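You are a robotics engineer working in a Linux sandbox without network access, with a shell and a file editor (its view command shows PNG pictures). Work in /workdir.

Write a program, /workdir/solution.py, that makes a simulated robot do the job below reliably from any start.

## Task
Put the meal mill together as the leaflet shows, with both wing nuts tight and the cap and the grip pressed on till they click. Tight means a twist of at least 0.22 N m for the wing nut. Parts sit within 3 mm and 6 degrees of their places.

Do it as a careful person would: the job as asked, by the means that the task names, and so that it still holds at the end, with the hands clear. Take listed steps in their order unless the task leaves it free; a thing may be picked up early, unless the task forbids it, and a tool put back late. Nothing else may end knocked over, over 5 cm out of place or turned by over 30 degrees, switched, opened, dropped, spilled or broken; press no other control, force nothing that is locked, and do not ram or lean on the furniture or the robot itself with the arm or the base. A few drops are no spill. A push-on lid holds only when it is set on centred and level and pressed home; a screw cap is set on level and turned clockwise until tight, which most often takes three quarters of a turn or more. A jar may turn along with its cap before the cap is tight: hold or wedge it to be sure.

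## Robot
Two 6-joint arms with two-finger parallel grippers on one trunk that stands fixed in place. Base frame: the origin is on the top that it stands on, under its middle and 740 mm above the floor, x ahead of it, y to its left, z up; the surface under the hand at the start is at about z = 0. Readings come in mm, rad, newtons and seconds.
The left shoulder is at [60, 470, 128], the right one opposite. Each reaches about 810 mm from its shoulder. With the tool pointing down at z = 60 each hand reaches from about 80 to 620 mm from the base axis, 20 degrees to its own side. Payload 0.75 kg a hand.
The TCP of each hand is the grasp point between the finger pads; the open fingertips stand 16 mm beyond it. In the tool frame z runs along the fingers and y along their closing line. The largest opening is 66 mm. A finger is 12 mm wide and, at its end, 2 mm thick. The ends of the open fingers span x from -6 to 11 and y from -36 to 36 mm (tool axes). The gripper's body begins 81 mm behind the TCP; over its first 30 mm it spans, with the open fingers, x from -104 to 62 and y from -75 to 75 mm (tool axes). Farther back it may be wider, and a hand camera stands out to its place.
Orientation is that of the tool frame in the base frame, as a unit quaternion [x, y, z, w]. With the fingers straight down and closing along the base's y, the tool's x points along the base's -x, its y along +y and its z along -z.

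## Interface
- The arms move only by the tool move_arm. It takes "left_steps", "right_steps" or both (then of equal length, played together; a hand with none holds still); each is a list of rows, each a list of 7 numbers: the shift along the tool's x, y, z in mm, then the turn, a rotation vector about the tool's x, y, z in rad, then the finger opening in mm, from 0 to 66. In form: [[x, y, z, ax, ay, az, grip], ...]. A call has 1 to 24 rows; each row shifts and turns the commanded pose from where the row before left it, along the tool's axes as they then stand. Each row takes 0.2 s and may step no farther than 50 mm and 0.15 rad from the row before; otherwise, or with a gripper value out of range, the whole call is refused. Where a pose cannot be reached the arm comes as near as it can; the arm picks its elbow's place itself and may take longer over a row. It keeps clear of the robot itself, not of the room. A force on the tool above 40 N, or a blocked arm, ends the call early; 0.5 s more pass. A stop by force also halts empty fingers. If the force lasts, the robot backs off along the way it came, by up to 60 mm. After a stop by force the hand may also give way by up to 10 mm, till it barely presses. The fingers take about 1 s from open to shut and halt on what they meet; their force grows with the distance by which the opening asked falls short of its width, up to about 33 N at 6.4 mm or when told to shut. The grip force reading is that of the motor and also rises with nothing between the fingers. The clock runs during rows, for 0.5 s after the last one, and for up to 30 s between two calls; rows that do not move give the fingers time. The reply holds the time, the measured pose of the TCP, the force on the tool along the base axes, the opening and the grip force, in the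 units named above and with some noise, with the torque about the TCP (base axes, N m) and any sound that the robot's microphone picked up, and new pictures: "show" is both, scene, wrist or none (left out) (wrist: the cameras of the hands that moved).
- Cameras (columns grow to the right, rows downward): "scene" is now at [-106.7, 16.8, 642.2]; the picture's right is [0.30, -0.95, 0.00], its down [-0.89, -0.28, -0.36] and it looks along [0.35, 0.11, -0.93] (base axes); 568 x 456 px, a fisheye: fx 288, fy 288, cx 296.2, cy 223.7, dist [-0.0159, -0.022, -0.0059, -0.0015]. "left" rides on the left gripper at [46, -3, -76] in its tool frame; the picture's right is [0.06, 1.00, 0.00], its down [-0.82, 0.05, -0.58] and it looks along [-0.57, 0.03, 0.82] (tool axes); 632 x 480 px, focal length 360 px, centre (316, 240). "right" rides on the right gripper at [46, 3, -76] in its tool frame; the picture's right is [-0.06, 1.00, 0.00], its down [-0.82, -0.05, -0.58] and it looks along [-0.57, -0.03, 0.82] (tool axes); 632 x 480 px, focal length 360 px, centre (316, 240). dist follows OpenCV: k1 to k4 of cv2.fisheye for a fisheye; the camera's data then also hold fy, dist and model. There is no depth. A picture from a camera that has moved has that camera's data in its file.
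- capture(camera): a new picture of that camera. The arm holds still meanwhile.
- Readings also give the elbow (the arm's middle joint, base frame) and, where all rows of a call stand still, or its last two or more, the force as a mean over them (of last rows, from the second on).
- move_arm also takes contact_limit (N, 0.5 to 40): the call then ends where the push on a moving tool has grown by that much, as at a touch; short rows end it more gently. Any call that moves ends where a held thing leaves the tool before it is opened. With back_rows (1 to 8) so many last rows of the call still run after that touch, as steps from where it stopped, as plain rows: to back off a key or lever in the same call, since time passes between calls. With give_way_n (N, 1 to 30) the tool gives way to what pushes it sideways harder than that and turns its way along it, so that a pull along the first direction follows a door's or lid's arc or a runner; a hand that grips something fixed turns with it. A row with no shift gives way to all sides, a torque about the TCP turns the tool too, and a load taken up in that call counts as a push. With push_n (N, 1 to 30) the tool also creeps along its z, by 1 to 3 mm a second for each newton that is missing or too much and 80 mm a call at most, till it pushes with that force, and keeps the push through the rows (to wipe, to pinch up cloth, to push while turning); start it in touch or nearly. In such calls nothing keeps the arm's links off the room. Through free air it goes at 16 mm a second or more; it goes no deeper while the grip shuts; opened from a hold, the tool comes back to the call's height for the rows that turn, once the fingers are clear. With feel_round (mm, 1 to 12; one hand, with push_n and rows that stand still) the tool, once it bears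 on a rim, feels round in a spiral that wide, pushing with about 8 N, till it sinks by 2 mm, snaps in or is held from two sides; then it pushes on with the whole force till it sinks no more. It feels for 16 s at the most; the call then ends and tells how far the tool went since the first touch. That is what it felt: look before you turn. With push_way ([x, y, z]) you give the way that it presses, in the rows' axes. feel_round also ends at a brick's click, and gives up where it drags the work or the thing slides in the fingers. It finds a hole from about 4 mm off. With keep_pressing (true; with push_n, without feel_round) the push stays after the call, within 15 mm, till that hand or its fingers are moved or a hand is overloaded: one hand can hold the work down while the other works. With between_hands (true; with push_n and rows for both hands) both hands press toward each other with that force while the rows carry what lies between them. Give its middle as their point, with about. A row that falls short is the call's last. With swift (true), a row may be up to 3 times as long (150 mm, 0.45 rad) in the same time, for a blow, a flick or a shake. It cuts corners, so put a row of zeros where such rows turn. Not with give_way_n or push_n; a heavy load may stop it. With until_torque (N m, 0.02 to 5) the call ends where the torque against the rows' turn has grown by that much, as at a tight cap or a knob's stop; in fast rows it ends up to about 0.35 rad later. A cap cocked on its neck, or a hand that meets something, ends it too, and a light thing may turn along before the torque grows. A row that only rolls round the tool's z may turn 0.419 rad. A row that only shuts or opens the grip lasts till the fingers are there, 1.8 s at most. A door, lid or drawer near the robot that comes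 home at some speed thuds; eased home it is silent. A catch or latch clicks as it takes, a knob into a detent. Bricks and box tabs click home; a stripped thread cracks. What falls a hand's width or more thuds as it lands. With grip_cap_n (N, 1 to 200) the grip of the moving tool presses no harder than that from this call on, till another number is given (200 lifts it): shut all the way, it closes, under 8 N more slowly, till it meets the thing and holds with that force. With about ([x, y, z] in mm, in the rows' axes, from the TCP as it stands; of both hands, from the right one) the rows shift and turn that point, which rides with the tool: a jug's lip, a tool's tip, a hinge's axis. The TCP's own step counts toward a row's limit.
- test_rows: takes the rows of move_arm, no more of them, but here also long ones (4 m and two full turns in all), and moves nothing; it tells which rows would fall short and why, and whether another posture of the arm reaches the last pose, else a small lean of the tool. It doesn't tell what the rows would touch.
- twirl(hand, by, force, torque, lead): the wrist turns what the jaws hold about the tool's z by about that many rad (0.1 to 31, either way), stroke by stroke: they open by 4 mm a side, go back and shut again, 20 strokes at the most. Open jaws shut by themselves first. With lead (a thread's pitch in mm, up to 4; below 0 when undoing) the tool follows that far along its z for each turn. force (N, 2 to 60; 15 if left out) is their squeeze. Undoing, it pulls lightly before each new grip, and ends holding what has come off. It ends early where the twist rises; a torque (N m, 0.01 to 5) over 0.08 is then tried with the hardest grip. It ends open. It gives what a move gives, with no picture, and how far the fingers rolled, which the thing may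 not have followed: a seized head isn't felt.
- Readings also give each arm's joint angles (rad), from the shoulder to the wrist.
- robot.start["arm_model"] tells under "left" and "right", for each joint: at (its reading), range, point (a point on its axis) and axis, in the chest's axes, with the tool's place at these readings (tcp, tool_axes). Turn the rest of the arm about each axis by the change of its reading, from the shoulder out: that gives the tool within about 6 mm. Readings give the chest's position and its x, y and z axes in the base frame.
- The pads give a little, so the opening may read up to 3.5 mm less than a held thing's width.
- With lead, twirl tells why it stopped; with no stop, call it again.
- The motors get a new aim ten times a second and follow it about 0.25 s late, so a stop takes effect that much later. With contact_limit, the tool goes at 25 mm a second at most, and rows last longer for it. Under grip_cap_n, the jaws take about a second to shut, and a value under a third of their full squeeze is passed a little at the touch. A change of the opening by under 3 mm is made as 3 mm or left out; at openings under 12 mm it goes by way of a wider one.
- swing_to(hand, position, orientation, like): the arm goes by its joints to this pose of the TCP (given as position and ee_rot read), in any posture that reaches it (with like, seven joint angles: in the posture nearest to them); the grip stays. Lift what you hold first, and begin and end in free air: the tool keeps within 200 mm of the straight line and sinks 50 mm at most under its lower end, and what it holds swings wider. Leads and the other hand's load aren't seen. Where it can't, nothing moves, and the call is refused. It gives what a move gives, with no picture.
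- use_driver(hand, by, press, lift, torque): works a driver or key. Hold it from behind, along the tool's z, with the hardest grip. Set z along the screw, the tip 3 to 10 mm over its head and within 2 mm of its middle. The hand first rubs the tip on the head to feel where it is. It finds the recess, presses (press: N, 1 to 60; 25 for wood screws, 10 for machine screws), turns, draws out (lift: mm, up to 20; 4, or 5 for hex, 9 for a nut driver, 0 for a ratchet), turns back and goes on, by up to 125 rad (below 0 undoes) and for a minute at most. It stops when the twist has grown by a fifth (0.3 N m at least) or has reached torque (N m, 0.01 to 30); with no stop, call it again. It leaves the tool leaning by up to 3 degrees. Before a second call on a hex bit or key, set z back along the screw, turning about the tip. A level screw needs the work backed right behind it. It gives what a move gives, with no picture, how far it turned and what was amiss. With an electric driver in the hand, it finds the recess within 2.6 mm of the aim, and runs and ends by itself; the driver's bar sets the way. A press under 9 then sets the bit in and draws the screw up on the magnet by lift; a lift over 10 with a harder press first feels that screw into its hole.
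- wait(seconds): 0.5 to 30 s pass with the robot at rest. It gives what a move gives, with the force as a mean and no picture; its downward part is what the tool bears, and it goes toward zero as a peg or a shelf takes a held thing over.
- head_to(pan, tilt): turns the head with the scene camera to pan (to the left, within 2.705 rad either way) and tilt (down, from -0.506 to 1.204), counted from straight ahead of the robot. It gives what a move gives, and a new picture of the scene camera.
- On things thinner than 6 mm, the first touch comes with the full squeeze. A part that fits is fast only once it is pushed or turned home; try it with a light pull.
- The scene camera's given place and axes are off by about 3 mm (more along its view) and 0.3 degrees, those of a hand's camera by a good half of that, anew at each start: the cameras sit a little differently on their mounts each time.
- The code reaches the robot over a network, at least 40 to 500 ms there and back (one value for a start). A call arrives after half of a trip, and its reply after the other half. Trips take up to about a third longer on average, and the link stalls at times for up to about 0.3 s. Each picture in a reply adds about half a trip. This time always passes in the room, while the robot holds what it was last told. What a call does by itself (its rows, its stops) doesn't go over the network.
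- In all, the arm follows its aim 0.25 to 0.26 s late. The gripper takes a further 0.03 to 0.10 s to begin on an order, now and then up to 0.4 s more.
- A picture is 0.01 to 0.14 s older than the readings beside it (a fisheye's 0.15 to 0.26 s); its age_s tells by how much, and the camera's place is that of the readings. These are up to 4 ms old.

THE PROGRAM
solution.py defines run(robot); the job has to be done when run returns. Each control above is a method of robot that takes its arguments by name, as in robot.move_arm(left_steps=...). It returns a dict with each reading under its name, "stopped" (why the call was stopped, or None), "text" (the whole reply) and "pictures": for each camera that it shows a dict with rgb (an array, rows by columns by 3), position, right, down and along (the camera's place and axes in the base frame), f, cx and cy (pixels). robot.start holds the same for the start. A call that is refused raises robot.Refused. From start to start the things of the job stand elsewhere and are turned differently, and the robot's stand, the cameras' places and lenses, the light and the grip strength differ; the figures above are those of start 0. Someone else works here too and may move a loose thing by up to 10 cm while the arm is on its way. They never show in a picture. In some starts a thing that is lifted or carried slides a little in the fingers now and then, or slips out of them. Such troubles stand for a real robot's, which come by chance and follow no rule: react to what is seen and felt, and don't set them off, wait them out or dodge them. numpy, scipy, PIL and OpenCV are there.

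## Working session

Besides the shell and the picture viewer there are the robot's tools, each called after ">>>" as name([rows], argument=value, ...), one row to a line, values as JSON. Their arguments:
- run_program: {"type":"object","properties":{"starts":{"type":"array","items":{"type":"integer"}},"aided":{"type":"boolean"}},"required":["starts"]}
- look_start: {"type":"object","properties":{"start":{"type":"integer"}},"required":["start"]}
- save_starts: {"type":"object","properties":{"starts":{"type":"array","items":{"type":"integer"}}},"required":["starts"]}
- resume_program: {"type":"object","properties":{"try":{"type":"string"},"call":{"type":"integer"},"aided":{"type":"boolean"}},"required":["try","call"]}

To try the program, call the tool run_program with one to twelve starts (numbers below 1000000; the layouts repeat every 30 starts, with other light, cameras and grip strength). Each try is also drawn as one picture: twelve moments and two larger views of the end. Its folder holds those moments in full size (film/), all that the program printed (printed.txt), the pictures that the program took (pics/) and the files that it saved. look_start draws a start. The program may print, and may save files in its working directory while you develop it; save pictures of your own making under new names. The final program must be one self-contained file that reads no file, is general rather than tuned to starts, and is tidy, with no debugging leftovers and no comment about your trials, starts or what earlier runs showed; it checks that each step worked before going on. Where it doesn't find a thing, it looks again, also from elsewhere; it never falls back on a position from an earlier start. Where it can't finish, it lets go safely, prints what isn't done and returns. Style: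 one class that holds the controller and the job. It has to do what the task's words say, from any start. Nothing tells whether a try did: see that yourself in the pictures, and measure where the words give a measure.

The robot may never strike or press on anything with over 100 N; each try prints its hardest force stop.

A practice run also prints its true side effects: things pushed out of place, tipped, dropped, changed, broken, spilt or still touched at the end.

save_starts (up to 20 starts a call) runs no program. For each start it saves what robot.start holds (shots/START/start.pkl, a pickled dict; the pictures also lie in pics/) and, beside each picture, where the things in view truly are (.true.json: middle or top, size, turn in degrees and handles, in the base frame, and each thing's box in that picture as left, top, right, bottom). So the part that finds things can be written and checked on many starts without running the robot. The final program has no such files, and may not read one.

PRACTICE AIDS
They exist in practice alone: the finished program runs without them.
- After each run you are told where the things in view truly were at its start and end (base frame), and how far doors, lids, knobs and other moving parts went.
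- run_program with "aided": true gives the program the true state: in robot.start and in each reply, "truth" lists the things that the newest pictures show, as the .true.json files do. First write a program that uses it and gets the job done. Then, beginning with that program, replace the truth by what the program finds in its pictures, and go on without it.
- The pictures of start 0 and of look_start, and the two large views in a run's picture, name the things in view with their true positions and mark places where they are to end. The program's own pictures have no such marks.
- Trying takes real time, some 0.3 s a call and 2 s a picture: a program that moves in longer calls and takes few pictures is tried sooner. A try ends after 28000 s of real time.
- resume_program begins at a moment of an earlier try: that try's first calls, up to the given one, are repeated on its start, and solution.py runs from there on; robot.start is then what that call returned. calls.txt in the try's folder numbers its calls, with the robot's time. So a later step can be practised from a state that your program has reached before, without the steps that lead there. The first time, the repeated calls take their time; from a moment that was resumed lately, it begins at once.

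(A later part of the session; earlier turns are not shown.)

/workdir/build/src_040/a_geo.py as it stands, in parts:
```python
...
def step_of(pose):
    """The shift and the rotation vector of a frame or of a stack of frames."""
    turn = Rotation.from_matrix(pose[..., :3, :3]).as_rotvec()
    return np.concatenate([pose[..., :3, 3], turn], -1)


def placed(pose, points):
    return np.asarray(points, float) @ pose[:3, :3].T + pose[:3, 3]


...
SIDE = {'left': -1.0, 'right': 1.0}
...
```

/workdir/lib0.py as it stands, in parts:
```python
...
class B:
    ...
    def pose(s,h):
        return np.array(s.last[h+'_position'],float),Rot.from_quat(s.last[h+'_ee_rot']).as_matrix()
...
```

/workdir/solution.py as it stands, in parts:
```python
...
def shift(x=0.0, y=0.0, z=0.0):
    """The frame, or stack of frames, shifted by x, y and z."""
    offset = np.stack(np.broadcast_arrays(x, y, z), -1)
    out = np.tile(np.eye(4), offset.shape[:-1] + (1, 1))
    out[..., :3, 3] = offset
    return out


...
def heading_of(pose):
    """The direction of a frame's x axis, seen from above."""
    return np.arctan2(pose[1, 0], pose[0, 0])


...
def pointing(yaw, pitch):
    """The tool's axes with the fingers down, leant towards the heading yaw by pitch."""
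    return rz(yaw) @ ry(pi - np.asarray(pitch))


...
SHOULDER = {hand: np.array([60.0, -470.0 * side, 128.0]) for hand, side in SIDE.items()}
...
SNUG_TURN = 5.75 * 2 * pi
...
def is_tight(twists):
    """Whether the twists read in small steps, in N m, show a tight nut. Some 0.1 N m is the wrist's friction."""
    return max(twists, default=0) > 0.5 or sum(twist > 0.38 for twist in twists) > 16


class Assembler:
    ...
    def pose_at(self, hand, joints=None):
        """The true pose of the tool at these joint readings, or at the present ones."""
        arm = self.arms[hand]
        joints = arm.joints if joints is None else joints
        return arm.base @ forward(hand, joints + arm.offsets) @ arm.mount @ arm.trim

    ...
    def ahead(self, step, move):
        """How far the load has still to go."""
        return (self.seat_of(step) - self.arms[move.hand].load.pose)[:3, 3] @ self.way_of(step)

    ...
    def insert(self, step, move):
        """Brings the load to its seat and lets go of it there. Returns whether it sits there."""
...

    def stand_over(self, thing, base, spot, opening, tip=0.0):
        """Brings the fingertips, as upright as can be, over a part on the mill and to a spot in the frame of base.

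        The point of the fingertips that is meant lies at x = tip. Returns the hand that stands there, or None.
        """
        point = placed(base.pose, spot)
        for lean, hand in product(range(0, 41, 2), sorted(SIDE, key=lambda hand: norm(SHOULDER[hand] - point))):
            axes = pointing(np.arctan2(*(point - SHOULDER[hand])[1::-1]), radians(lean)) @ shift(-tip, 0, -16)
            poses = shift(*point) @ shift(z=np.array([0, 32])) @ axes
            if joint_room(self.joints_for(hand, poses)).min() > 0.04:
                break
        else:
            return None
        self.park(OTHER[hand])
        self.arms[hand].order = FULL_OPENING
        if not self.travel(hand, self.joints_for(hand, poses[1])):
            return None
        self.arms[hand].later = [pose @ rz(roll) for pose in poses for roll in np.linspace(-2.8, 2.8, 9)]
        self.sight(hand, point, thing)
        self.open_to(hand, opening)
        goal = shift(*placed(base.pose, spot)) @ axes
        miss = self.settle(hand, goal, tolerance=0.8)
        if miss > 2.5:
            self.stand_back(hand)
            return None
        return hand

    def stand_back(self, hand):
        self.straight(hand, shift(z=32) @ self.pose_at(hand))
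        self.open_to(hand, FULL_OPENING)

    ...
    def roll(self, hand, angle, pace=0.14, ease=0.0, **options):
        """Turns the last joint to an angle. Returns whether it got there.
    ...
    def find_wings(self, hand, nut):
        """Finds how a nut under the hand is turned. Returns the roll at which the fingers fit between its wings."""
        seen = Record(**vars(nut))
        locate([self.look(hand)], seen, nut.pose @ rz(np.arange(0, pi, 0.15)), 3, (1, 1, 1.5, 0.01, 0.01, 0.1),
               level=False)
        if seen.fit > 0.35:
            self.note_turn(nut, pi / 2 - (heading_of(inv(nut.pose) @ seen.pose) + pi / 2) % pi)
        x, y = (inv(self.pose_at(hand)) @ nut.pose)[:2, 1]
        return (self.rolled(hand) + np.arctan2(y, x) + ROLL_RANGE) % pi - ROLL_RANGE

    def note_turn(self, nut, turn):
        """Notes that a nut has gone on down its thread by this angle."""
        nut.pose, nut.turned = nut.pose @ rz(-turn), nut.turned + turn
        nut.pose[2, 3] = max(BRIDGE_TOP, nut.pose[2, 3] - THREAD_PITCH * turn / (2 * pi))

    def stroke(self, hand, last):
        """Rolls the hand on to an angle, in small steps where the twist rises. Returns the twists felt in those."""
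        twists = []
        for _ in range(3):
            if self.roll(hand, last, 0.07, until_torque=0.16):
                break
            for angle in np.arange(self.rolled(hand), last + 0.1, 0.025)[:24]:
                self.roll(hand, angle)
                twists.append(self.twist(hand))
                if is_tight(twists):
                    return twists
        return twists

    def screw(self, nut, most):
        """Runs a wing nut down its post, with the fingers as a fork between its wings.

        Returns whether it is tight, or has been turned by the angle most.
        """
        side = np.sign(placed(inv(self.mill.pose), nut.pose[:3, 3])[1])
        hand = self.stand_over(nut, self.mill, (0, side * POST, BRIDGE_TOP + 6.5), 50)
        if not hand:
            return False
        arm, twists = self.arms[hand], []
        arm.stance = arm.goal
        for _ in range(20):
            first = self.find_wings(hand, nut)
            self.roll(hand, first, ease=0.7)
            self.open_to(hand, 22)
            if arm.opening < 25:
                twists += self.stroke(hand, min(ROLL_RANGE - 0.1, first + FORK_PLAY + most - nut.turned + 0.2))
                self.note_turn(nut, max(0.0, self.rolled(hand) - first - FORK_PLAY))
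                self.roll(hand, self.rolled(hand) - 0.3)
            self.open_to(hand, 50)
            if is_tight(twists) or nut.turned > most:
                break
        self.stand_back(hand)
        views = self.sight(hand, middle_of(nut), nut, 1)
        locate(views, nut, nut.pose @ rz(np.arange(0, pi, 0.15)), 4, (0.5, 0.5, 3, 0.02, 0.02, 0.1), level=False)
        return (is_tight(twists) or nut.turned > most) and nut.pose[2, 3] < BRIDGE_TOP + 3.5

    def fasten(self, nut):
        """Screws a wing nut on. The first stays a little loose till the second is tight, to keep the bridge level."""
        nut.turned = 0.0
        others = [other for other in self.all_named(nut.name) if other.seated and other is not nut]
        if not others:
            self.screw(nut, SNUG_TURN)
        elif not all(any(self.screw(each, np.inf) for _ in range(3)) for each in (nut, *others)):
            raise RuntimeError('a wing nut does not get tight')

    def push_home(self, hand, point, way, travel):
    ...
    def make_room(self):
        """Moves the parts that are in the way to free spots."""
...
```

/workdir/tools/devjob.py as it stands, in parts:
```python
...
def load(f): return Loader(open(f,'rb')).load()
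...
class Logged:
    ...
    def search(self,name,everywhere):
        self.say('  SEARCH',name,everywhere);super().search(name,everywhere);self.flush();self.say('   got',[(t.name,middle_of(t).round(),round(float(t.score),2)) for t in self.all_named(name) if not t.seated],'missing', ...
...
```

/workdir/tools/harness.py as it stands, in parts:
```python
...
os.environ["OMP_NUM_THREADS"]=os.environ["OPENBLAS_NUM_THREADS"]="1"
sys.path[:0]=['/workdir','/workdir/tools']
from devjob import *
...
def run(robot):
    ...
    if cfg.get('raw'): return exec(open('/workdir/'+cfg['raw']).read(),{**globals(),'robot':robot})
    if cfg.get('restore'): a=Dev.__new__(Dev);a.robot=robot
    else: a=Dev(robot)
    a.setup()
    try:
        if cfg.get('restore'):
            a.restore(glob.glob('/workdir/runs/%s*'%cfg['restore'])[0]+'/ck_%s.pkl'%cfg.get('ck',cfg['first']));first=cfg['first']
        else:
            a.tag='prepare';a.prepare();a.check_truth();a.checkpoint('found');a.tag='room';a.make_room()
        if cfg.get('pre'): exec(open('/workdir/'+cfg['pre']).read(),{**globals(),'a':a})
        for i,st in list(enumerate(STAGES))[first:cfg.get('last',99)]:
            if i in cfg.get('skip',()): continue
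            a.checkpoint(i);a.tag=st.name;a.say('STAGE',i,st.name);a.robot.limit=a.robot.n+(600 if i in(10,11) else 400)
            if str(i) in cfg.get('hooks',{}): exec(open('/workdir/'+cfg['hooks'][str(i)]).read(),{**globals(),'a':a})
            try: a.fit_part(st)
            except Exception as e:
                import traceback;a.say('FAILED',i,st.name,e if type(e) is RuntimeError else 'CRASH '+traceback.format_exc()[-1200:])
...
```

```bash
cd /workdir; cp build/solution_040.py solution.py; for s in 88 163; do echo == $s; sed -n '/^STAGE 8/,/^STAGE 10/p' runs/043_start$s/log.txt | grep -E "there|STOLEN|RECOVER|recovered|SEARCH|let go|FAILED|TRUE|CRASH|got" | cut -c1-190; done; sed -n '/^STAGE 10/,$p' runs/043_start88/log.txt | grep -E "stroke|tight|TRUE wing|over lean|nut .* over|FAILED|\[[0-9]+ move" | cut -c1-330
```

```text
== 88
STOLEN True
   356 there? 83              d=[-0.1  0.   0. ] r=[-0. -0. -0.] fit 0.18 sc 0.61 open [65.7, 26.6] [356]
   358 there? 83              d=[0.3 0.  0.3] r=[-0.   0.1  0. ] fit 0.15 sc 0.61 open [65.7, 26.6] [358]
   360 there? 83              d=[ 0.2 -0.2  0.1] r=[0. 0. 0.] fit 0.09 sc 0.61 open [65.7, 26.6] [360]
  RECOVER spacer
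  SEARCH spacer False
   got [('spacer', array([223.,  74.,  10.]), 0.79)] missing []
  recovered True
   414 let go                 d=[-0.6 -0.8 -1.3] r=[ 0.2 -0.1  0.9] fit 0.76 sc 0.68 open [26.6, 65.7] [412, 414]
      TRUE mill shaft [340 -30 150] y179 t0 ; spacer [340  44 175] y-9 t0 ; spacer [ 340 -104  175] y-124 t0
   419 there? 83              d=[ 0.1  0.1 -0.1] r=[-0.3  0.3 -0. ] fit 0.93 sc 0.68 open [65.4, 65.7] [419]
   422 there? 83              d=[-0.2 -0.2 -0.2] r=[0.2 0.1 0. ] fit 0.82 sc 0.74 open [65.4, 65.7] [422]
   478 let go                 d=[ 0.3 -0.5 -1.3] r=[ 0.1  0.3 -0.1] fit 0.79 sc 0.90 open [65.4, 37.6] [476, 478]
      TRUE mill shaft [340 -30 150] y179 t0 ; bridge [341 -31 190] y-90 t0
== 163
STOLEN True
   443 there? 82              d=[-0.2 -0.4 -0. ] r=[ 0. -0. -0.] fit 0.07 sc 0.66 open [65.8, 65.9] [443]
   445 there? 84              d=[-0.3  0.   0.2] r=[-0.  0. -0.] fit 0.21 sc 0.66 open [65.8, 65.9] [445]
   447 there? 84              d=[ 0.2  0.4 -0.2] r=[-0.  0. -0.] fit 0.12 sc 0.66 open [65.8, 65.9] [447]
  RECOVER spacer
  SEARCH spacer False
   got [('spacer', array([423., 290.,  10.]), 0.74)] missing []
  recovered True
   502 let go                 d=[ 0.8 -0.3 -1.2] r=[-0.1 -0.4  1.6] fit 0.81 sc 0.71 open [26.7, 65.9] [498, 502]
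      TRUE mill shaft [340  70 150] y0 t0 ; spacer [340  -4 175] y-144 t0 ; spacer [340 144 175] y174 t0
   506 there? 83              d=[-0.3  0.1 -0.2] r=[-0.3 -0.   0. ] fit 0.78 sc 0.71 open [65.8, 65.9] [506]
   509 there? 83              d=[-0.1 -0.1 -0. ] r=[ 0.2 -0.   0. ] fit 0.73 sc 0.68 open [65.8, 65.9] [509]
   570 let go                 d=[ 0.8  1.5 -1.8] r=[-0.1  0.3  0.2] fit 0.83 sc 0.78 open [65.8, 36.8] [568, 570]
      TRUE mill shaft [340  70 150] y0 t0 ; bridge [341  71 190] y90 t0
   535 over lean 4 miss 0.7   d=[-0.2 -0.7 -0.4] r=[-0.1  0.   0. ] fit 0.00 sc 0.00 open [49.8, 65.7] [531]
   541 stroke -0.78..2.69 twist 0.08 [] turns 0.44 d=[4.9 6.  4.1] r=[-0.3 -0.3  0.8] fit 0.00 sc 0.00 open [22.0, 65.7] 
      TRUE wing nut [340  44 213] y-125 t0
   550 stroke -1.96..2.70 twist 0.07 [] turns 0.93 d=[-3.  -0.7  3. ] r=[-0.3 -0.1 -0.3] fit 0.00 sc 0.00 open [22.0, 65.7] 
      TRUE wing nut [340  44 212] y161 t0
   558 stroke -0.69..2.70 twist 0.08 [] turns 1.44 d=[-0.1  1.8  5.7] r=[-0.3 -0.1  0.1] fit 0.00 sc 0.00 open [22.0, 65.7] 
      TRUE wing nut [340  44 212] y138 t0
   565 stroke -0.27..2.70 twist 0.12 [] turns 1.94 d=[ 2.8 -0.3 -0.7] r=[-0.2 -0.   0.3] fit 0.00 sc 0.00 open [22.0, 65.7] 
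      TRUE wing nut [340  44 212] y14 t0
   574 stroke -1.25..2.70 twist 0.12 [] turns 2.44 d=[ 4.5  0.2 -1. ] r=[-0.3 -0.6  0.4] fit 0.00 sc 0.00 open [22.0, 65.7] 
      TRUE wing nut [340  44 211] y-167 t0
   583 stroke -1.24..2.70 twist 0.13 [] turns 2.94 d=[ 2.   0.  -1.8] r=[ 0.  -0.2  0.2] fit 0.00 sc 0.00 open [22.0, 65.7] 
      TRUE wing nut [340  44 210] y10 t0
   592 stroke -1.18..2.70 twist 0.07 [] turns 3.44 d=[-3.1 -1.3  2.9] r=[ 0.2 -0.1 -0.4] fit 0.00 sc 0.00 open [22.0, 65.7] 
      TRUE wing nut [340  44 210] y-15 t0
   600 stroke -0.75..2.70 twist 0.11 [] turns 3.94 d=[4.5 1.5 1.8] r=[-0.3 -0.3  0.5] fit 0.00 sc 0.00 open [22.0, 65.7] 
      TRUE wing nut [340  44 210] y-161 t0
   609 stroke -1.34..2.70 twist 0.12 [] turns 4.44 d=[ 3.7  1.1 -0.5] r=[-0.  -0.3  0.4] fit 0.00 sc 0.00 open [22.0, 65.7] 
      TRUE wing nut [340  44 209] y10 t0
   [617 move_arm] stopped in row 17 (left hand): the held thing left the tool; the commanded pose is now the measured one 
   642 stroke -1.19..2.70 twist 0.07 [-0.08  0.07  0.11  0.15  0.12  0.1   0.04  0.1   0.09  0.07  0.13  0.13  0.09  0.08  0.12  0.06  0.08  0.08  0.05  0.1   0.1   0.06  0.11  0.08] turns 4.94 d=[3.6 6.8 0.5] r=[0.9 0.2 0.7] fit 0.00 sc 0.00 open [22.4, 65.7] 
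      TRUE wing nut [340  44 209] y-109 t0
   651 stroke -2.22..2.69 twist 0.08 [-0.08  0.07  0.11  0.15  0.12  0.1   0.04  0.1   0.09  0.07  0.13  0.13  0.09  0.08  0.12  0.06  0.08  0.08  0.05  0.1   0.1   0.06  0.11  0.08] turns 5.43 d=[-5.8 -4.4  1.4] r=[-0.3  0.3 -0.7] fit 0.00 sc 0.00 open [22.0, 65.7] 
      TRUE wing nut [340  44 209] y-167 t0
   659 stroke -1.25..1.70 twist 0.08 [-0.08  0.07  0.11  0.15  0.12  0.1   0.04  0.1   0.09  0.07  0.13  0.13  0.09  0.08  0.12  0.06  0.08  0.08  0.05  0.1   0.1   0.06  0.11  0.08] turns 5.78 d=[-3.8 -2.   0.4] r=[ 0.1  0.1 -0.5] fit 0.00 sc 0.00 open [22.0, 65.7] 
      TRUE wing nut [340  44 209] y-167 t0
   664 nut -0.1 over its bottom d=[ 0. -0. -0.] r=[-0. -0.  0.] fit 0.86 sc 0.75 open [66.1, 65.7] [664]
  tight True most 36.12831551628262
   715 over lean 0 miss 0.6   d=[-0.2 -0.2 -1.1] r=[-0.1 -0.  -0.3] fit 0.00 sc 0.00 open [66.1, 49.8] [712]
   722 stroke -2.37..2.70 twist 0.13 [] turns 0.69 d=[-2.1 -0.8  1.9] r=[ 0.5  0.3 -0. ] fit 0.00 sc 0.00 open [66.1, 22.0] 
      TRUE wing nut [ 340 -104  212] y-49 t0 ; wing nut [340  44 209] y-167 t0
   731 stroke -1.26..2.70 twist 0.11 [] turns 1.19 d=[-0.8 -1.7  4.7] r=[ 0.3  0.  -0.1] fit 0.00 sc 0.00 open [66.1, 22.0] 
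      TRUE wing nut [ 340 -104  211] y130 t0 ; wing nut [340  44 209] y-167 t0
   740 stroke -1.24..2.69 twist 0.11 [] turns 1.69 d=[-0.4 -1.9  2.4] r=[ 0.2  0.2 -0.2] fit 0.00 sc 0.00 open [66.1, 22.0] 
      TRUE wing nut [ 340 -104  211] y-51 t0 ; wing nut [340  44 209] y-167 t0
   749 stroke -1.23..2.70 twist 0.09 [] turns 2.19 d=[-0.  -1.4 -1.5] r=[-0.4  0.2 -0.1] fit 0.00 sc 0.00 open [66.1, 21.7] 
      TRUE wing nut [ 340 -104  210] y127 t0 ; wing nut [340  44 209] y-167 t0
   758 stroke -1.19..2.69 twist 0.14 [] turns 2.69 d=[ 0.7 -1.1 -0.6] r=[-0.   0.3 -0.2] fit 0.00 sc 0.00 open [66.1, 22.0] 
      TRUE wing nut [ 340 -104  209] y-56 t0 ; wing nut [340  44 209] y-167 t0
   767 stroke -1.15..2.69 twist 0.10 [] turns 3.19 d=[ 0.6 -1.5 -1.9] r=[-0.4  0.4 -0.2] fit 0.00 sc 0.00 open [66.1, 22.0] 
      TRUE wing nut [ 340 -104  209] y125 t0 ; wing nut [340  44 209] y-167 t0
   776 stroke -1.16..2.69 twist 0.07 [] turns 3.69 d=[ 0.5 -1.3  0.5] r=[-0.3  0.4 -0.2] fit 0.00 sc 0.00 open [66.1, 21.7] 
      TRUE wing nut [ 340 -104  208] y-55 t0 ; wing nut [340  44 209] y-167 t0
   785 stroke -1.17..2.68 twist 0.13 [] turns 4.19 d=[ 0.9 -1.1  0.9] r=[-0.3  0.4 -0.2] fit 0.00 sc 0.00 open [66.1, 22.0] 
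      TRUE wing nut [ 340 -104  207] y125 t0 ; wing nut [340  44 209] y-167 t0
   794 stroke -1.16..2.68 twist 0.12 [] turns 4.69 d=[ 0.9 -1.6 -0.1] r=[-0.4  0.3 -0.2] fit 0.00 sc 0.00 open [66.1, 22.0] 
      TRUE wing nut [ 340 -104  207] y-55 t0 ; wing nut [340  44 209] y-167 t0
   803 stroke -1.17..2.68 twist 0.07 [] turns 5.19 d=[-0.1 -1.6 -1.4] r=[-0.4  0.3 -0.1] fit 0.00 sc 0.00 open [66.1, 21.7] 
      TRUE wing nut [ 340 -104  206] y128 t0 ; wing nut [340  44 209] y-167 t0
   812 stroke -1.22..2.68 twist 0.12 [] turns 5.69 d=[-0.2 -0.2 -0.5] r=[ 0.   0.2 -0. ] fit 0.00 sc 0.00 open [66.1, 21.7] 
      TRUE wing nut [ 340 -104  206] y-55 t0 ; wing nut [340  44 209] y-167 t0
   821 stroke -1.16..2.68 twist 0.10 [] turns 6.19 d=[-0.4 -1.2  0.5] r=[-0.1  0.2 -0.1] fit 0.00 sc 0.00 open [66.1, 22.0] 
      TRUE wing nut [ 340 -104  205] y130 t0 ; wing nut [340  44 209] y-167 t0
   830 stroke -1.25..2.68 twist 0.20 [] turns 6.69 d=[-0.9 -2.2  0.4] r=[-0.5  0.3 -0.1] fit 0.00 sc 0.00 open [66.1, 22.4] 
      TRUE wing nut [ 340 -104  204] y-44 t0 ; wing nut [340  44 209] y-167 t0
   [838 move_arm] stopped in row 17 (right hand): the torque grew by the amount asked; the commanded pose is now the measured one 
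   [863 move_arm] stopped in row 3 (right hand): the torque grew by the amount asked; the commanded pose is now the measured one 
   871 stroke -1.35..2.16 twist 0.51 [-0.02  0.19  0.25  0.31  0.34  0.26  0.34  0.31  0.35  0.32  0.33  0.35  0.36  0.33  0.39  0.34  0.36  0.3   0.4   0.34  0.28  0.4   0.35  0.39 -0.04  0.18  0.31  0.4   0.35  0.37  0.41  0.51] turns 7.11 d=[-1.7 -1.7  1.5] r=[-0.4  0.   0.1] fit 0.00 sc 0.00 open [66.1, 22.0] 
      TRUE wing nut [ 340 -104  204] y167 t0 ; wing nut [340  44 209] y-167 t0
   876 nut -3.2 over its bottom d=[0. 0. 0.] r=[-0. -0. -0.] fit 0.85 sc 0.74 open [66.1, 65.7] [876]
  tight True most inf
   884 over lean 4 miss 0.3   d=[-0.3  0.1 -0.2] r=[ 0.1  0.3 -0.1] fit 0.00 sc 0.00 open [50.2, 65.7] [881]
   [888 move_arm] stopped in row 14 (left hand): the torque grew by the amount asked; the commanded pose is now the measured one 
   [913 move_arm] stopped in row 3 (left hand): the torque grew by the amount asked; the commanded pose is now the measured one 
   [924 move_arm] stopped in row 1 (left hand): the held thing left the tool; the commanded pose is now the measured one 
   [938 move_arm] stopped in row 3 (left hand): the torque grew by the amount asked; the commanded pose is now the measured one 
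   943 stroke -1.25..0.92 twist 0.58 [-0.09  0.09  0.15  0.14  0.23  0.23  0.22  0.22  0.26  0.19  0.2   0.26  0.24  0.26  0.25  0.23  0.2   0.2   0.33  0.36  0.46  0.48  0.48  0.41 -0.01  0.31  0.41  0.38  0.4   0.35  0.26  0.26  0.28
      TRUE wing nut [ 340 -104  204] y167 t0 ; wing nut [340  44 209] y118 t0
   948 nut 0.4 over its bottom d=[0. 0. 0.] r=[-0. -0.  0.] fit 0.87 sc 0.75 open [66.1, 65.7] [948]
  tight True most inf
```

```bash
cd /workdir && export OMP_NUM_THREADS=1 OPENBLAS_NUM_THREADS=1 && cat > tools/fork.py <<'E'
"where the nut is seen in the tool frame at each look between strokes"
from devjob import *
import re
for run in sys.argv[1:]:
  for d in sorted(glob.glob('/workdir/runs/'+run)):
    S=load(d+'/ck_end.pkl')['state'];L=open(d+'/log.txt').read().split('\n');print(d[-12:],{h:step_of(a.mount).round(3)[:5] for h,a in S['arms'].items()})
    row=[]
    for l in L:
        m=re.search(r'wings\s+d=\[(.*?)\] r=\[(.*?)\] fit (\S+).*\[(\d+)\]$',l)
        if m:
            v=pickle.load(open(f'{d}/v/{int(m[4]):04d}.pkl','rb'));h=v['camera'];tool=v['pose0']@inv(S['arms'][h].lens)
            P=min((p for n,p,s in v['before'] if n=='wing nut'),key=lambda p:norm(p[:3,3]-tool[:3,3]))
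            dd=np.array(m[1].split(),float);p=placed(inv(tool),P[:3,3]+dd)
            row.append('%s%.1f(%.0f,%.0f|%.0f)'%(h[0],SIDE[h]*v['joints'][5],p[0],p[1],(float(m[2].split()[2])+90)%180-90))
        if 'over its bottom' in l: row.append('vis '+l.split()[2]+' true '+str(re.findall(r'wing nut \[\s*\d+\s+(-?\d+)\s+(\d+)\]',last)));print('   ',' '.join(row));row=[]
        if 'TRUE wing' in l: last=l
E
cd tools && python fork.py '043_*' '037_*' | cut -c1-330; grep "wings" ../runs/043_start88/log.txt | head -14 | cut -c1-110
```

```text
043_start163 {'left': array([-0.93, -0.78,  3.45,  0.  , -0.  ]), 'right': array([ 0.67, -0.  , -0.78,  0.  , -0.01])}
    l0.1(-0,-0|-0) l2.4(0,4|6) l2.4(0,1|2) l2.4(1,1|1) l2.4(1,2|4) l2.4(0,2|5) l2.4(0,2|4) l2.4(1,2|4) l2.4(1,2|5) l2.4(1,2|4) l2.4(1,2|5) l2.4(1,2|6) vis -2.8 true [('144', '206')]
    r0.0(-1,1|0) r2.4(1,-0|0) r2.4(1,2|2) r2.4(-0,-2|5) r2.4(-0,-2|-3) r2.4(-2,-2|-1) r2.4(-2,-1|-1) r2.4(-2,-1|9) r2.4(-2,1|4) r2.4(-0,-1|4) r2.4(-1,-2|-0) r2.4(-1,-2|-0) r2.4(-6,1|18) vis -2.7 true [('144', '206'), ('-4', '205')]
    l0.1(1,1|0) vis -1.8 true [('144', '205'), ('-4', '205')]
/043_start88 {'left': array([-2.62,  1.97,  6.63,  0.  , -0.  ]), 'right': array([ 0.2 ,  0.02,  2.29, -0.  , -0.  ])}
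    l-0.0(0,0|-0) l2.4(2,5|45) l2.4(6,-4|-29) l2.4(5,1|-51) l2.4(2,-1|4) l2.4(3,-1|4) l2.4(4,-1|0) l2.4(7,-3|-24) l2.4(1,-0|10) l2.4(3,-0|1) l2.4(-4,16|62) l2.4(8,-9|1) vis -0.1 true [('44', '209')]
    r0.1(-0,0|0) r2.4(2,1|5) r2.4(1,-1|4) r2.4(1,-1|2) r2.4(1,-2|1) r2.4(1,-2|-2) r2.4(1,-2|-1) r2.4(0,-2|-1) r2.4(0,-2|-2) r2.4(1,-3|-2) r2.4(0,-1|2) r2.4(0,-1|-2) r2.4(0,-1|3) r2.4(1,-1|9) vis -3.2 true [('-104', '204'), ('44', '209')]
    l-0.0(-0,-1|0) vis 0.4 true [('-104', '204'), ('44', '209')]
/037_start33 {'left': array([-0.91, -0.65,  2.44,  0.  , -0.  ]), 'right': array([ 0.81,  0.16, -2.88, -0.  , -0.  ])}
    l0.0(-0,-1|-0) l2.4(-0,3|5) l2.4(-1,3|0) l2.4(-1,3|6) l2.4(-1,3|4) l2.4(-1,3|4) l2.4(-1,2|7) l2.4(-2,2|7) l2.4(-1,4|7) l2.4(0,2|4) l2.4(2,2|4) l2.4(1,2|5) vis -0.3 true [('44', '206')]
    r-0.1(-1,2|0) r2.4(1,-2|0) r2.4(-0,-3|-6) r2.4(-1,-4|-7) r2.4(-1,-2|-4) r2.4(-1,-3|-6) r2.4(-0,-1|-4) r2.4(-2,-3|-7) r2.4(-1,-2|-2) r2.4(-1,-2|-2) r2.4(-0,-3|-2) r2.4(-1,-2|-3) r2.4(-0,-2|5) vis -2.1 true [('-104', '205'), ('44', '206')]
    l0.0(0,-1|0) vis -2.3 true [('-104', '205'), ('44', '205')]
/037_start34 {'left': array([-0.72,  0.16,  2.23, -0.  , -0.  ]), 'right': array([ 0.21,  0.1 , -0.56,  0.  ,  0.  ])}
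    l-0.0(-1,1|0) l2.4(0,4|2) l2.4(1,-0|1) l2.4(1,0|3) l2.4(-1,-1|2) l2.4(1,1|4) l2.4(-1,-2|-1) l2.4(-1,-1|4) l2.4(-1,-2|2) l2.4(1,1|1) l2.4(-2,-1|-6) l2.4(2,2|5) vis -0.7 true [('44', '206')]
    r-0.0(-0,-0|0) r2.4(-1,1|4) r2.4(1,-1|1) r2.4(-0,-1|4) r2.4(-0,-1|4) r2.4(0,0|4) r2.4(-0,-2|1) r2.4(1,0|-0) r2.4(1,-1|-1) r2.4(0,-1|4) r2.4(-1,-2|2) r2.4(-0,-1|-1) vis -2.4 true [('-104', '205'), ('44', '206')]
    l-0.0(0,-0|0) vis -1.3 true [('-104', '205'), ('44', '205')]
/037_start35 {'left': array([-1.17, -0.58,  3.29,  0.  , -0.  ]), 'right': array([ 0.27, -0.44, -0.39,  0.  , -0.  ])}
    l0.0(-0,-0|0) l2.4(0,4|4) l2.4(-1,3|5) l2.4(-1,3|5) l2.4(0,3|2) l2.4(1,4|1) l2.4(0,2|3) l2.4(1,1|3) l2.4(1,1|4) l2.4(1,2|4) l2.4(-1,-1|-1) l2.4(-3,1|4) vis -0.3 true [('44', '206')]
    r0.0(-1,1|0) r2.4(2,0|4) r2.4(2,0|4) r2.4(2,-0|4) r2.4(1,0|4) r2.4(0,-0|4) r2.4(2,-1|4) r2.4(1,-1|3) r2.4(0,-2|4) r2.4(2,-1|2) r2.4(1,-2|-3) r2.4(0,-2|0) vis -2.7 true [('44', '206'), ('-104', '205')]
    l0.0(1,0|0) l0.9(-1,-7|-67) vis -0.7 true [('44', '206'), ('-104', '205')]
/037_start36 {'left': array([-0.24, -1.14, -0.07,  0.  , -0.  ]), 'right': array([-0.24, -0.11, -0.1 ,  0.  , -0.  ])}
    r-0.0(-2,-1|0) r2.4(-1,2|-3) r2.4(-1,2|2) r2.4(-0,2|1) r2.4(-0,2|1) r2.4(-2,2|2) r2.4(-1,1|2) r2.4(-1,0|2) r2.4(1,1|2) r2.4(-1,-0|3) r2.4(0,1|3) r2.4(-2,1|3) vis -0.8 true [('-6', '206')]
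    r-0.0(1,-0|0) r2.4(-1,0|3) r2.4(0,2|3) r2.4(-2,-2|-5) r2.4(-2,-2|-6) r2.4(-1,-2|-8) r2.4(-1,-1|-7) r2.4(-1,-2|-6) r2.4(-1,-2|-8) r2.4(-1,-2|-6) r2.4(-0,-2|-6) r2.4(-0,-2|-6) vis -2.0 true [('-154', '205'), ('-6', '206')]
    r-0.0(-0,-1|0) vis -3.0 true [('-154', '205'), ('-6', '205')]
/037_start38 {'left': array([-0.98,  0.03,  1.49,  0.  , -0.  ]), 'right': array([ 0.19,  0.04,  0.18,  0.  , -0.  ])}
    r0.1(1,-1|0) r2.4(-2,2|3) r2.4(-1,-1|-1) r2.4(-2,-0|-0) r2.4(-1,-1|-2) r2.4(-2,-1|0) r2.4(-1,0|1) r2.4(-1,0|-2) r2.4(-0,-0|-1) r2.4(-1,0|0) r2.4(-1,-0|3) r2.4(-1,-1|-1) vis -1.7 true [('-56', '206')]
    r0.1(0,-0|-0) r2.4(1,-1|-4) r2.4(1,-0|-1) r2.4(-1,-2|-4) r2.4(-0,0|1) r2.4(-1,-0|2) r2.4(-1,-1|3) r2.4(-0,0|2) r2.4(-0,-0|2) r2.4(0,-0|2) r2.4(0,-0|1) r2.4(-0,-0|1) r2.4(-0,0|4) vis -2.1 true [('-56', '206'), ('-204', '205')]
    r0.1(-0,-0|0) vis -0.9 true [('-56', '205'), ('-204', '205')]
/037_start39 {'left': array([-0.51, -0.17,  1.31, -0.  , -0.  ]), 'right': array([ 0.81,  0.19, -1.31,  0.  , -0.  ])}
    l-0.0(-0,-0|0) l2.4(-0,3|1) l2.4(-2,1|3) l2.4(-2,0|0) l2.4(-2,1|-0) l2.4(-2,0|2) l2.4(-3,0|3) l2.4(-2,0|4) l2.4(-1,1|3) l2.4(-1,0|3) l2.4(-2,-0|5) l2.4(-1,-0|5) vis -0.7 true [('44', '206')]
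    r0.0(-1,1|-0) r2.4(2,-1|4) r2.4(-0,-1|3) r2.4(1,-2|-1) r2.4(1,-1|-2) r2.4(1,-2|0) r2.4(1,-2|-0) r2.4(-1,-3|-0) r2.4(1,-3|-4) r2.4(-1,-2|1) r2.4(-1,-2|0) r2.4(-2,-0|1) r2.4(1,-1|-0) vis -1.9 true [('44', '206'), ('-104', '205')]
    l-0.0(1,-1|-0) vis -2.1 true [('44', '205'), ('-104', '205')]
/037_start42 {'left': array([-0.64,  0.18,  1.72, -0.  , -0.  ]), 'right': array([-0.17, -0.03,  0.61, -0.  , -0.  ])}
    l0.0(-0,-0|-0) l2.4(-1,2|-1) l2.4(0,2|2) l2.4(-0,0|-1) l2.4(-1,-2|1) l2.4(-0,1|3) l2.4(-2,-1|4) l2.4(-0,2|9) l2.4(1,2|3) l2.4(-1,0|3) l2.4(-1,1|2) l2.4(-0,1|7) vis -1.7 true [('44', '206')]
    r0.1(-1,1|0) r2.4(-1,2|4) r2.4(0,-0|4) r2.4(1,0|4) r2.4(1,-1|2) r2.4(1,0|3) r2.4(1,0|5) r2.4(1,0|2) r2.4(0,0|4) r2.4(2,0|2) r2.4(1,-0|5) r2.3(2,-0|3) vis -2.4 true [('44', '206'), ('-104', '205')]
    l0.0(-1,0|0) vis 0.5 true [('44', '205'), ('-104', '205')]
/037_start50 {'left': array([-0.56, -0.23, -0.03, -0.  , -0.  ]), 'right': array([ 0.04,  0.19, -0.29,  0.  , -0.  ])}
    l-0.0(-0,-0|0) l2.4(-1,2|4) l2.4(-1,2|3) l2.4(1,2|3) l2.4(-1,-0|1) l2.4(0,-0|0) l2.4(-1,-1|-0) l2.4(-1,-2|-1) l2.4(-0,1|4) l2.4(0,1|4) l2.4(-0,1|2) l2.4(1,1|4) vis -1.3 true [('94', '206')]
    r-0.0(-0,-0|-0) r2.4(1,1|4) r2.4(-0,0|5) r2.4(2,1|2) r2.4(1,-1|2) r2.4(-0,-2|-2) r2.4(-0,1|4) r2.4(0,0|5) r2.4(0,1|4) r2.4(0,-0|5) r2.4(-0,-0|4) r2.4(-1,1|5) r2.4(-1,1|8) vis -2.9 true [('-54', '205'), ('94', '206')]
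    l-0.0(-0,-0|-0) vis -0.0 true [('-54', '205'), ('94', '205')]
/037_start58 {'left': array([-0.29, -0.23,  0.49,  0.  , -0.  ]), 'right': array([ 0.09,  0.15,  1.59,  0.  , -0.01])}
    l-0.0(0,-0|0) l2.4(2,1|1) l2.4(-1,-2|-0) l2.4(1,1|3) l2.4(-1,1|4) l2.4(-0,1|5) l2.4(-0,1|3) l2.4(1,0|4) l2.4(1,1|3) l2.4(1,0|3) l2.4(0,-2|1) l2.4(-0,-0|3) vis -1.2 true [('44', '206')]
    r0.1(-0,-1|0) r2.4(3,-1|5) r2.4(1,-1|4) r2.4(1,-1|5) r2.4(1,-1|5) r2.4(2,-1|3) r2.4(0,-2|4) r2.4(2,-1|4) r2.4(1,-1|2) r2.4(2,-1|4) r2.4(1,-1|6) r2.4(2,-1|7) r2.4(2,-0|10) vis -2.4 true [('-104', '205'), ('44', '206')]
    l-0.0(0,-0|0) vis -2.1 true [('-104', '205'), ('44', '205')]
/037_start59 {'left': array([-0.45, -0.93,  0.41,  0.  , -0.  ]), 'right': array([ 1.1 , -0.2 , -3.79,  0.  , -0.01])}
    r-0.1(1,-0|-0) r2.4(-4,-3|-6) r2.4(-3,-2|-6) r2.4(-3,-1|-2) r2.4(-5,-2|-0) r2.4(-5,-0|-5) r2.4(-4,-2|-8) r2.4(-3,-1|-9) r2.4(-5,-1|-8) r2.4(-7,-2|-6) r2.4(-4,-2|-7) r2.4(-4,-0|-9) vis -1.1 true [('-6', '205')]
    r-0.1(-0,1|0) r2.4(-1,-1|-8) r2.4(-3,0|-5) r2.4(-3,-0|-5) r2.4(-3,-1|-4) r2.4(-2,-1|-8) r2.4(-3,-0|-7) r2.4(-3,0|-6) r2.4(-3,-1|-6) r2.4(-2,-1|-9) r2.4(-3,-0|-4) r2.4(-2,1|-3) r2.5(-2,-0|5) vis -2.0 true [('-154', '205'), ('-6', '205')]
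    r-0.0(1,-2|-0) vis -0.8 true [('-154', '205'), ('-6', '205')]
   536 wings                  d=[-0.1  0.3 -0.3] r=[ 0.1  0.1 -0.1] fit 0.81 sc 0.74 open [49.8, 65.7] [536]
   544 wings                  d=[-0.8  1.  -0.2] r=[ 0.2  0.  45.4] fit 0.84 sc 0.76 open [49.8, 65.7] [544]
   553 wings                  d=[-0.7  0.9  0. ] r=[  0.4   0.4 150.9] fit 0.86 sc 0.78 open [49.8, 65.7] [553
   561 wings                  d=[-0.9  1.2  0.7] r=[  0.4   0.3 128.8] fit 0.83 sc 0.72 open [49.8, 65.7] [561
   568 wings                  d=[-0.9  1.1  0.7] r=[0.  0.  4.4] fit 0.88 sc 0.78 open [49.8, 65.7] [568]
   577 wings                  d=[-0.9  1.   0.8] r=[0.1 0.1 3.6] fit 0.86 sc 0.77 open [49.8, 65.7] [577]
   586 wings                  d=[-0.9  0.9  0.2] r=[0.1 0.  0.3] fit 0.89 sc 0.78 open [49.8, 65.7] [586]
   595 wings                  d=[-0.9  1.   1.1] r=[  0.5   0.6 155.8] fit 0.86 sc 0.78 open [49.8, 65.7] [595
   603 wings                  d=[-1.2  1.1  0.9] r=[ 0.1  0.1 10.5] fit 0.87 sc 0.76 open [49.8, 65.7] [603]
   612 wings                  d=[-0.7  1.3  0.7] r=[ 0.1 -0.   0.8] fit 0.87 sc 0.76 open [49.8, 65.7] [612]
   645 wings                  d=[-1.1  1.1 -0.1] r=[ 0.3  0.2 61.6] fit 0.79 sc 0.71 open [48.6, 65.7] [645]
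   654 wings                  d=[-0.6  1.   0.4] r=[ 0.1 -0.1  1.3] fit 0.82 sc 0.72 open [50.2, 65.7] [654]
   716 wings                  d=[-0.1  0.1  0. ] r=[ 0.1 -0.1  0. ] fit 0.85 sc 0.73 open [66.1, 49.8] [716]
   725 wings                  d=[ 0.9 -0.2 -0.2] r=[0.2 0.2 4.8] fit 0.91 sc 0.77 open [66.1, 49.8] [725]
```

```bash
cd /workdir && export OMP_NUM_THREADS=1 OPENBLAS_NUM_THREADS=1 && python - <<'E'
import sys;sys.path.insert(0,'/workdir/tools');from ed import *
sub('g_work','''    def stand_over(self, thing, base, spot, opening, tip=0.0):
        """Brings the fingertips, as upright as can be, over a part on the mill and to a spot in the frame of base.

        The point of the fingertips that is meant lies at x = tip. Returns the hand that stands there, or None.
        """''','''    def stand_over(self, thing, base, spot, opening, tip=None):
        """Brings the fingertips, as upright as can be, over a part on the mill and to a spot in the frame of base.

        The point of the fingertips that is meant lies at x = tip or, without that, on the axis
        of the last joint. Returns the hand that stands there, or None.
        """''')
sub('g_work','''            axes = pointing(np.arctan2(*(point - SHOULDER[hand])[1::-1]), radians(lean)) @ shift(-tip, 0, -16)
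''','''            x, y = placed(inv(self.arms[hand].mount), (0, 0, 16))[:2] if tip is None else (tip, 0)
            axes = pointing(np.arctan2(*(point - SHOULDER[hand])[1::-1]), radians(lean)) @ shift(-x, -y, -16)
''')
sub('g_work','''        """Finds how a nut under the hand is turned. Returns the roll at which the fingers fit between its wings."""
''','''        """Finds how a nut under the hand is turned: it may have stayed behind the fingers, but can't be far ahead.

        Returns the roll at which the fingers fit between its wings.
        """
''')
sub('g_work','''            self.note_turn(nut, pi / 2 - (heading_of(inv(nut.pose) @ seen.pose) + pi / 2) % pi)
''','''            self.note_turn(nut, 0.35 - (heading_of(inv(nut.pose) @ seen.pose) + 0.35) % pi)
''')
sub('g_work','''            first = self.find_wings(hand, nut)
            self.roll(hand, first, ease=0.7)
''','''            first = self.find_wings(hand, nut)
            if nut.turned > most or norm(placed(inv(self.pose_at(hand)), nut.pose[:3, 3])[:2]) > 11:
                break
            self.roll(hand, first, ease=0.7)
''')
sub('g_work','''            if is_tight(twists) or nut.turned > most:
                break
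        self.stand_back(hand)
''','''            if is_tight(twists):
                break
        self.stand_back(hand)
''')
sub('g_work','''        Returns whether it is tight, or has been turned by the angle most.
''','''        Returns whether it is tight, or has been turned by the angle most. It leaves off where the
        hand has been pushed off the nut.
''')
sub('g_work','''        if not others:
            self.screw(nut, SNUG_TURN)
        elif not all(any(self.screw(each, np.inf) for _ in range(3)) for each in (nut, *others)):
            raise RuntimeError('a wing nut does not get tight')
''','''        for each in (nut, *others):
            if not any(self.screw(each, np.inf if others else SNUG_TURN) for _ in range(6)):
                raise RuntimeError('a wing nut does not go down tight')
''')
s=open('tools/harness.py').read()
s=s.replace("a.tag='room';a.make_room()","a.tag='room';cfg.get('no_room') or a.make_room()")
open('tools/harness.py','w').write(s)
E
python tools/build.py | grep -v lathe; sed -n '/def screw/,/def push_home/p' build/solution.py; cp tools/harness.py solution.py; echo '{"skip":[0,1,2,3,4,5,6,7,8,9],"last":12,"no_room":1,"go_on":1}' > cfg.json
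```

```text
unused globals ['run']
no such attribute set() never used {'run', '__init__'}
lines 2595 long []
    def screw(self, nut, most):
        """Runs a wing nut down its post, with the fingers as a fork between its wings.

        Returns whether it is tight, or has been turned by the angle most. It leaves off where the
        hand has been pushed off the nut.
        """
        side = np.sign(placed(inv(self.mill.pose), nut.pose[:3, 3])[1])
        hand = self.stand_over(nut, self.mill, (0, side * POST, BRIDGE_TOP + 6.5), 50)
        if not hand:
            return False
        arm, twists = self.arms[hand], []
        arm.stance = arm.goal
        for _ in range(20):
            first = self.find_wings(hand, nut)
            if nut.turned > most or norm(placed(inv(self.pose_at(hand)), nut.pose[:3, 3])[:2]) > 11:
                break
            self.roll(hand, first, ease=0.7)
            self.open_to(hand, 22)
            if arm.opening < 25:
                twists += self.stroke(hand, min(ROLL_RANGE - 0.1, first + FORK_PLAY + most - nut.turned + 0.2))
                self.note_turn(nut, max(0.0, self.rolled(hand) - first - FORK_PLAY))
                self.roll(hand, self.rolled(hand) - 0.3)
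            self.open_to(hand, 50)
            if is_tight(twists):
                break
        self.stand_back(hand)
        views = self.sight(hand, middle_of(nut), nut, 1)
        locate(views, nut, nut.pose @ rz(np.arange(0, pi, 0.15)), 4, (0.5, 0.5, 3, 0.02, 0.02, 0.1), level=False)
        return (is_tight(twists) or nut.turned > most) and nut.pose[2, 3] < BRIDGE_TOP + 3.5

    def fasten(self, nut):
        """Screws a wing nut on. The first stays a little loose till the second is tight, to keep the bridge level."""
        nut.turned = 0.0
        others = [other for other in self.all_named(nut.name) if other.seated and other is not nut]
        for each in (nut, *others):
            if not any(self.screw(each, np.inf if others else SNUG_TURN) for _ in range(6)):
                raise RuntimeError('a wing nut does not go down tight')

    def push_home(self, hand, point, way, travel):
```

```bash
cd /workdir && export OMP_NUM_THREADS=1 OPENBLAS_NUM_THREADS=1 && python - <<'E'
import sys;sys.path.insert(0,'/workdir/tools');from ed import *
sub('g_work','''        for each in (nut, *others):
            if not any(self.screw(each, np.inf if others else SNUG_TURN) for _ in range(6)):
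                raise RuntimeError('a wing nut does not go down tight')
''','''        for each in (nut, *others):
            if not any(self.screw(each, np.inf if others else SNUG_TURN) for _ in range(6)) and others:
                raise RuntimeError('a wing nut does not get tight')
''')
E
python tools/build.py | grep -v lathe
```

```text
unused globals ['run']
no such attribute set() never used {'__init__', 'run'}
lines 2595 long []
```

>>> run_program(starts=[88,59], aided=true)

```text
start 88: the program ran to its end; ended at 1294 s after 510 calls; force stops 0; side effects: none; picture: runs/044_start88/film.png
truly, at the start (base frame, mm): meal pan middle [393.0, -352.0, 17.0], turned -16.0 degrees; mill shaft middle [261.0, 196.0, 104.0], turned -73.0 degrees; cone burr middle [214.0, -97.0, 17.0], turned 73.0 degrees; ring burr middle [276.0, -327.0, 14.0], turned -124.0 degrees; feed worm middle [243.0, -497.0, 16.0], turned 110.0 degrees; hopper middle [408.0, 187.0, 33.0], turned -96.0 degrees; spacer middle [235.0, 363.0, 22.0], turned -22.0 degrees; spacer middle [164.0, 187.0, 10.0], turned -111.0 degrees; bridge middle [578.0, -209.0, 17.0], turned -129.0 degrees; bush middle [158.0, 83.0, 11.0], turned -78.0 degrees; setting ring middle [454.0, -154.0, 7.0], turned -74.0 degrees; crank middle [307.0, -225.0, 23.0], turned -7.0 degrees; wing nut middle [272.0, 29.0, 16.0], turned 2.0 degrees; wing nut middle [156.0, 238.0, 8.0], turned 121.0 degrees; crank grip middle [457.0, -22.0, 15.0], turned -83.0 degrees; shaft cap middle [144.0, -270.0, 10.0], turned -103.0 degrees
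truly, at the end (base frame, mm): meal pan middle [393.0, -352.0, 17.0], turned -16.0 degrees; mill shaft middle [261.0, 196.0, 104.0], turned -73.0 degrees; cone burr middle [214.0, -97.0, 17.0], turned 73.0 degrees; ring burr middle [276.0, -327.0, 14.0], turned -124.0 degrees; feed worm middle [243.0, -497.0, 16.0], turned 110.0 degrees; hopper middle [408.0, 187.0, 33.0], turned -96.0 degrees; spacer middle [235.0, 363.0, 22.0], turned -22.0 degrees; spacer middle [164.0, 187.0, 10.0], turned -111.0 degrees; bridge middle [578.0, -209.0, 17.0], turned -129.0 degrees; bush middle [158.0, 83.0, 11.0], turned -78.0 degrees; setting ring middle [454.0, -154.0, 7.0], turned -74.0 degrees; crank middle [307.0, -225.0, 23.0], turned -7.0 degrees; wing nut middle [340.0, -104.0, 205.0], turned 91.0 degrees; wing nut middle [340.0, 44.0, 205.0], turned -15.0 degrees; crank grip middle [457.0, -22.0, 15.0], turned -83.0 degrees; shaft cap middle [144.0, -270.0, 10.0], turned -103.0 degrees
the wing nut has slipped out of the left hand

start 59: the program ran to its end; ended at 1086 s after 437 calls; force stops 0; side effects: none; picture: runs/044_start59/film.png
truly, at the start (base frame, mm): meal pan middle [186.0, -215.0, 17.0], turned -106.0 degrees; mill shaft middle [153.0, 133.0, 104.0], turned -117.0 degrees; cone burr middle [126.0, -89.0, 17.0], turned 116.0 degrees; ring burr middle [259.0, -470.0, 14.0], turned -52.0 degrees; feed worm middle [-6.0, -341.0, 16.0], turned -34.0 degrees; hopper middle [473.0, -48.0, 33.0], turned 62.0 degrees; spacer middle [337.0, 124.0, 10.0], turned 173.0 degrees; spacer middle [273.0, 275.0, 10.0], turned -43.0 degrees; bridge middle [415.0, -276.0, 17.0], turned -91.0 degrees; bush middle [98.0, 277.0, 11.0],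 turned -126.0 degrees; setting ring middle [302.0, -239.0, 7.0], turned -73.0 degrees; crank middle [347.0, -353.0, 23.0], turned 82.0 degrees; wing nut middle [405.0, 110.0, 8.0], turned -11.0 degrees; wing nut middle [412.0, 310.0, 8.0], turned -119.0 degrees; crank grip middle [386.0, 255.0, 15.0], turned -178.0 degrees; shaft cap middle [488.0, -302.0, 10.0], turned -131.0 degrees
truly, at the end (base frame, mm): meal pan middle [186.0, -215.0, 17.0], turned -106.0 degrees; mill shaft middle [153.0, 133.0, 104.0], turned -117.0 degrees; cone burr middle [126.0, -89.0, 17.0], turned 116.0 degrees; ring burr middle [259.0, -470.0, 14.0], turned -52.0 degrees; feed worm middle [-6.0, -341.0, 16.0], turned -34.0 degrees; hopper middle [473.0, -48.0, 33.0], turned 62.0 degrees; spacer middle [337.0, 124.0, 10.0], turned 173.0 degrees; spacer middle [273.0, 275.0, 10.0], turned -43.0 degrees; bridge middle [415.0, -276.0, 17.0], turned -91.0 degrees; bush middle [98.0, 277.0, 11.0], turned -126.0 degrees; setting ring middle [302.0, -239.0, 7.0], turned -73.0 degrees; crank middle [347.0, -353.0, 23.0], turned 82.0 degrees; wing nut middle [290.0, -154.0, 205.0], turned 59.0 degrees; wing nut middle [290.0, -6.0, 205.0], turned -14.0 degrees; crank grip middle [386.0, 255.0, 15.0], turned -178.0 degrees; shaft cap middle [488.0, -302.0, 10.0], turned -131.0 degrees
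```

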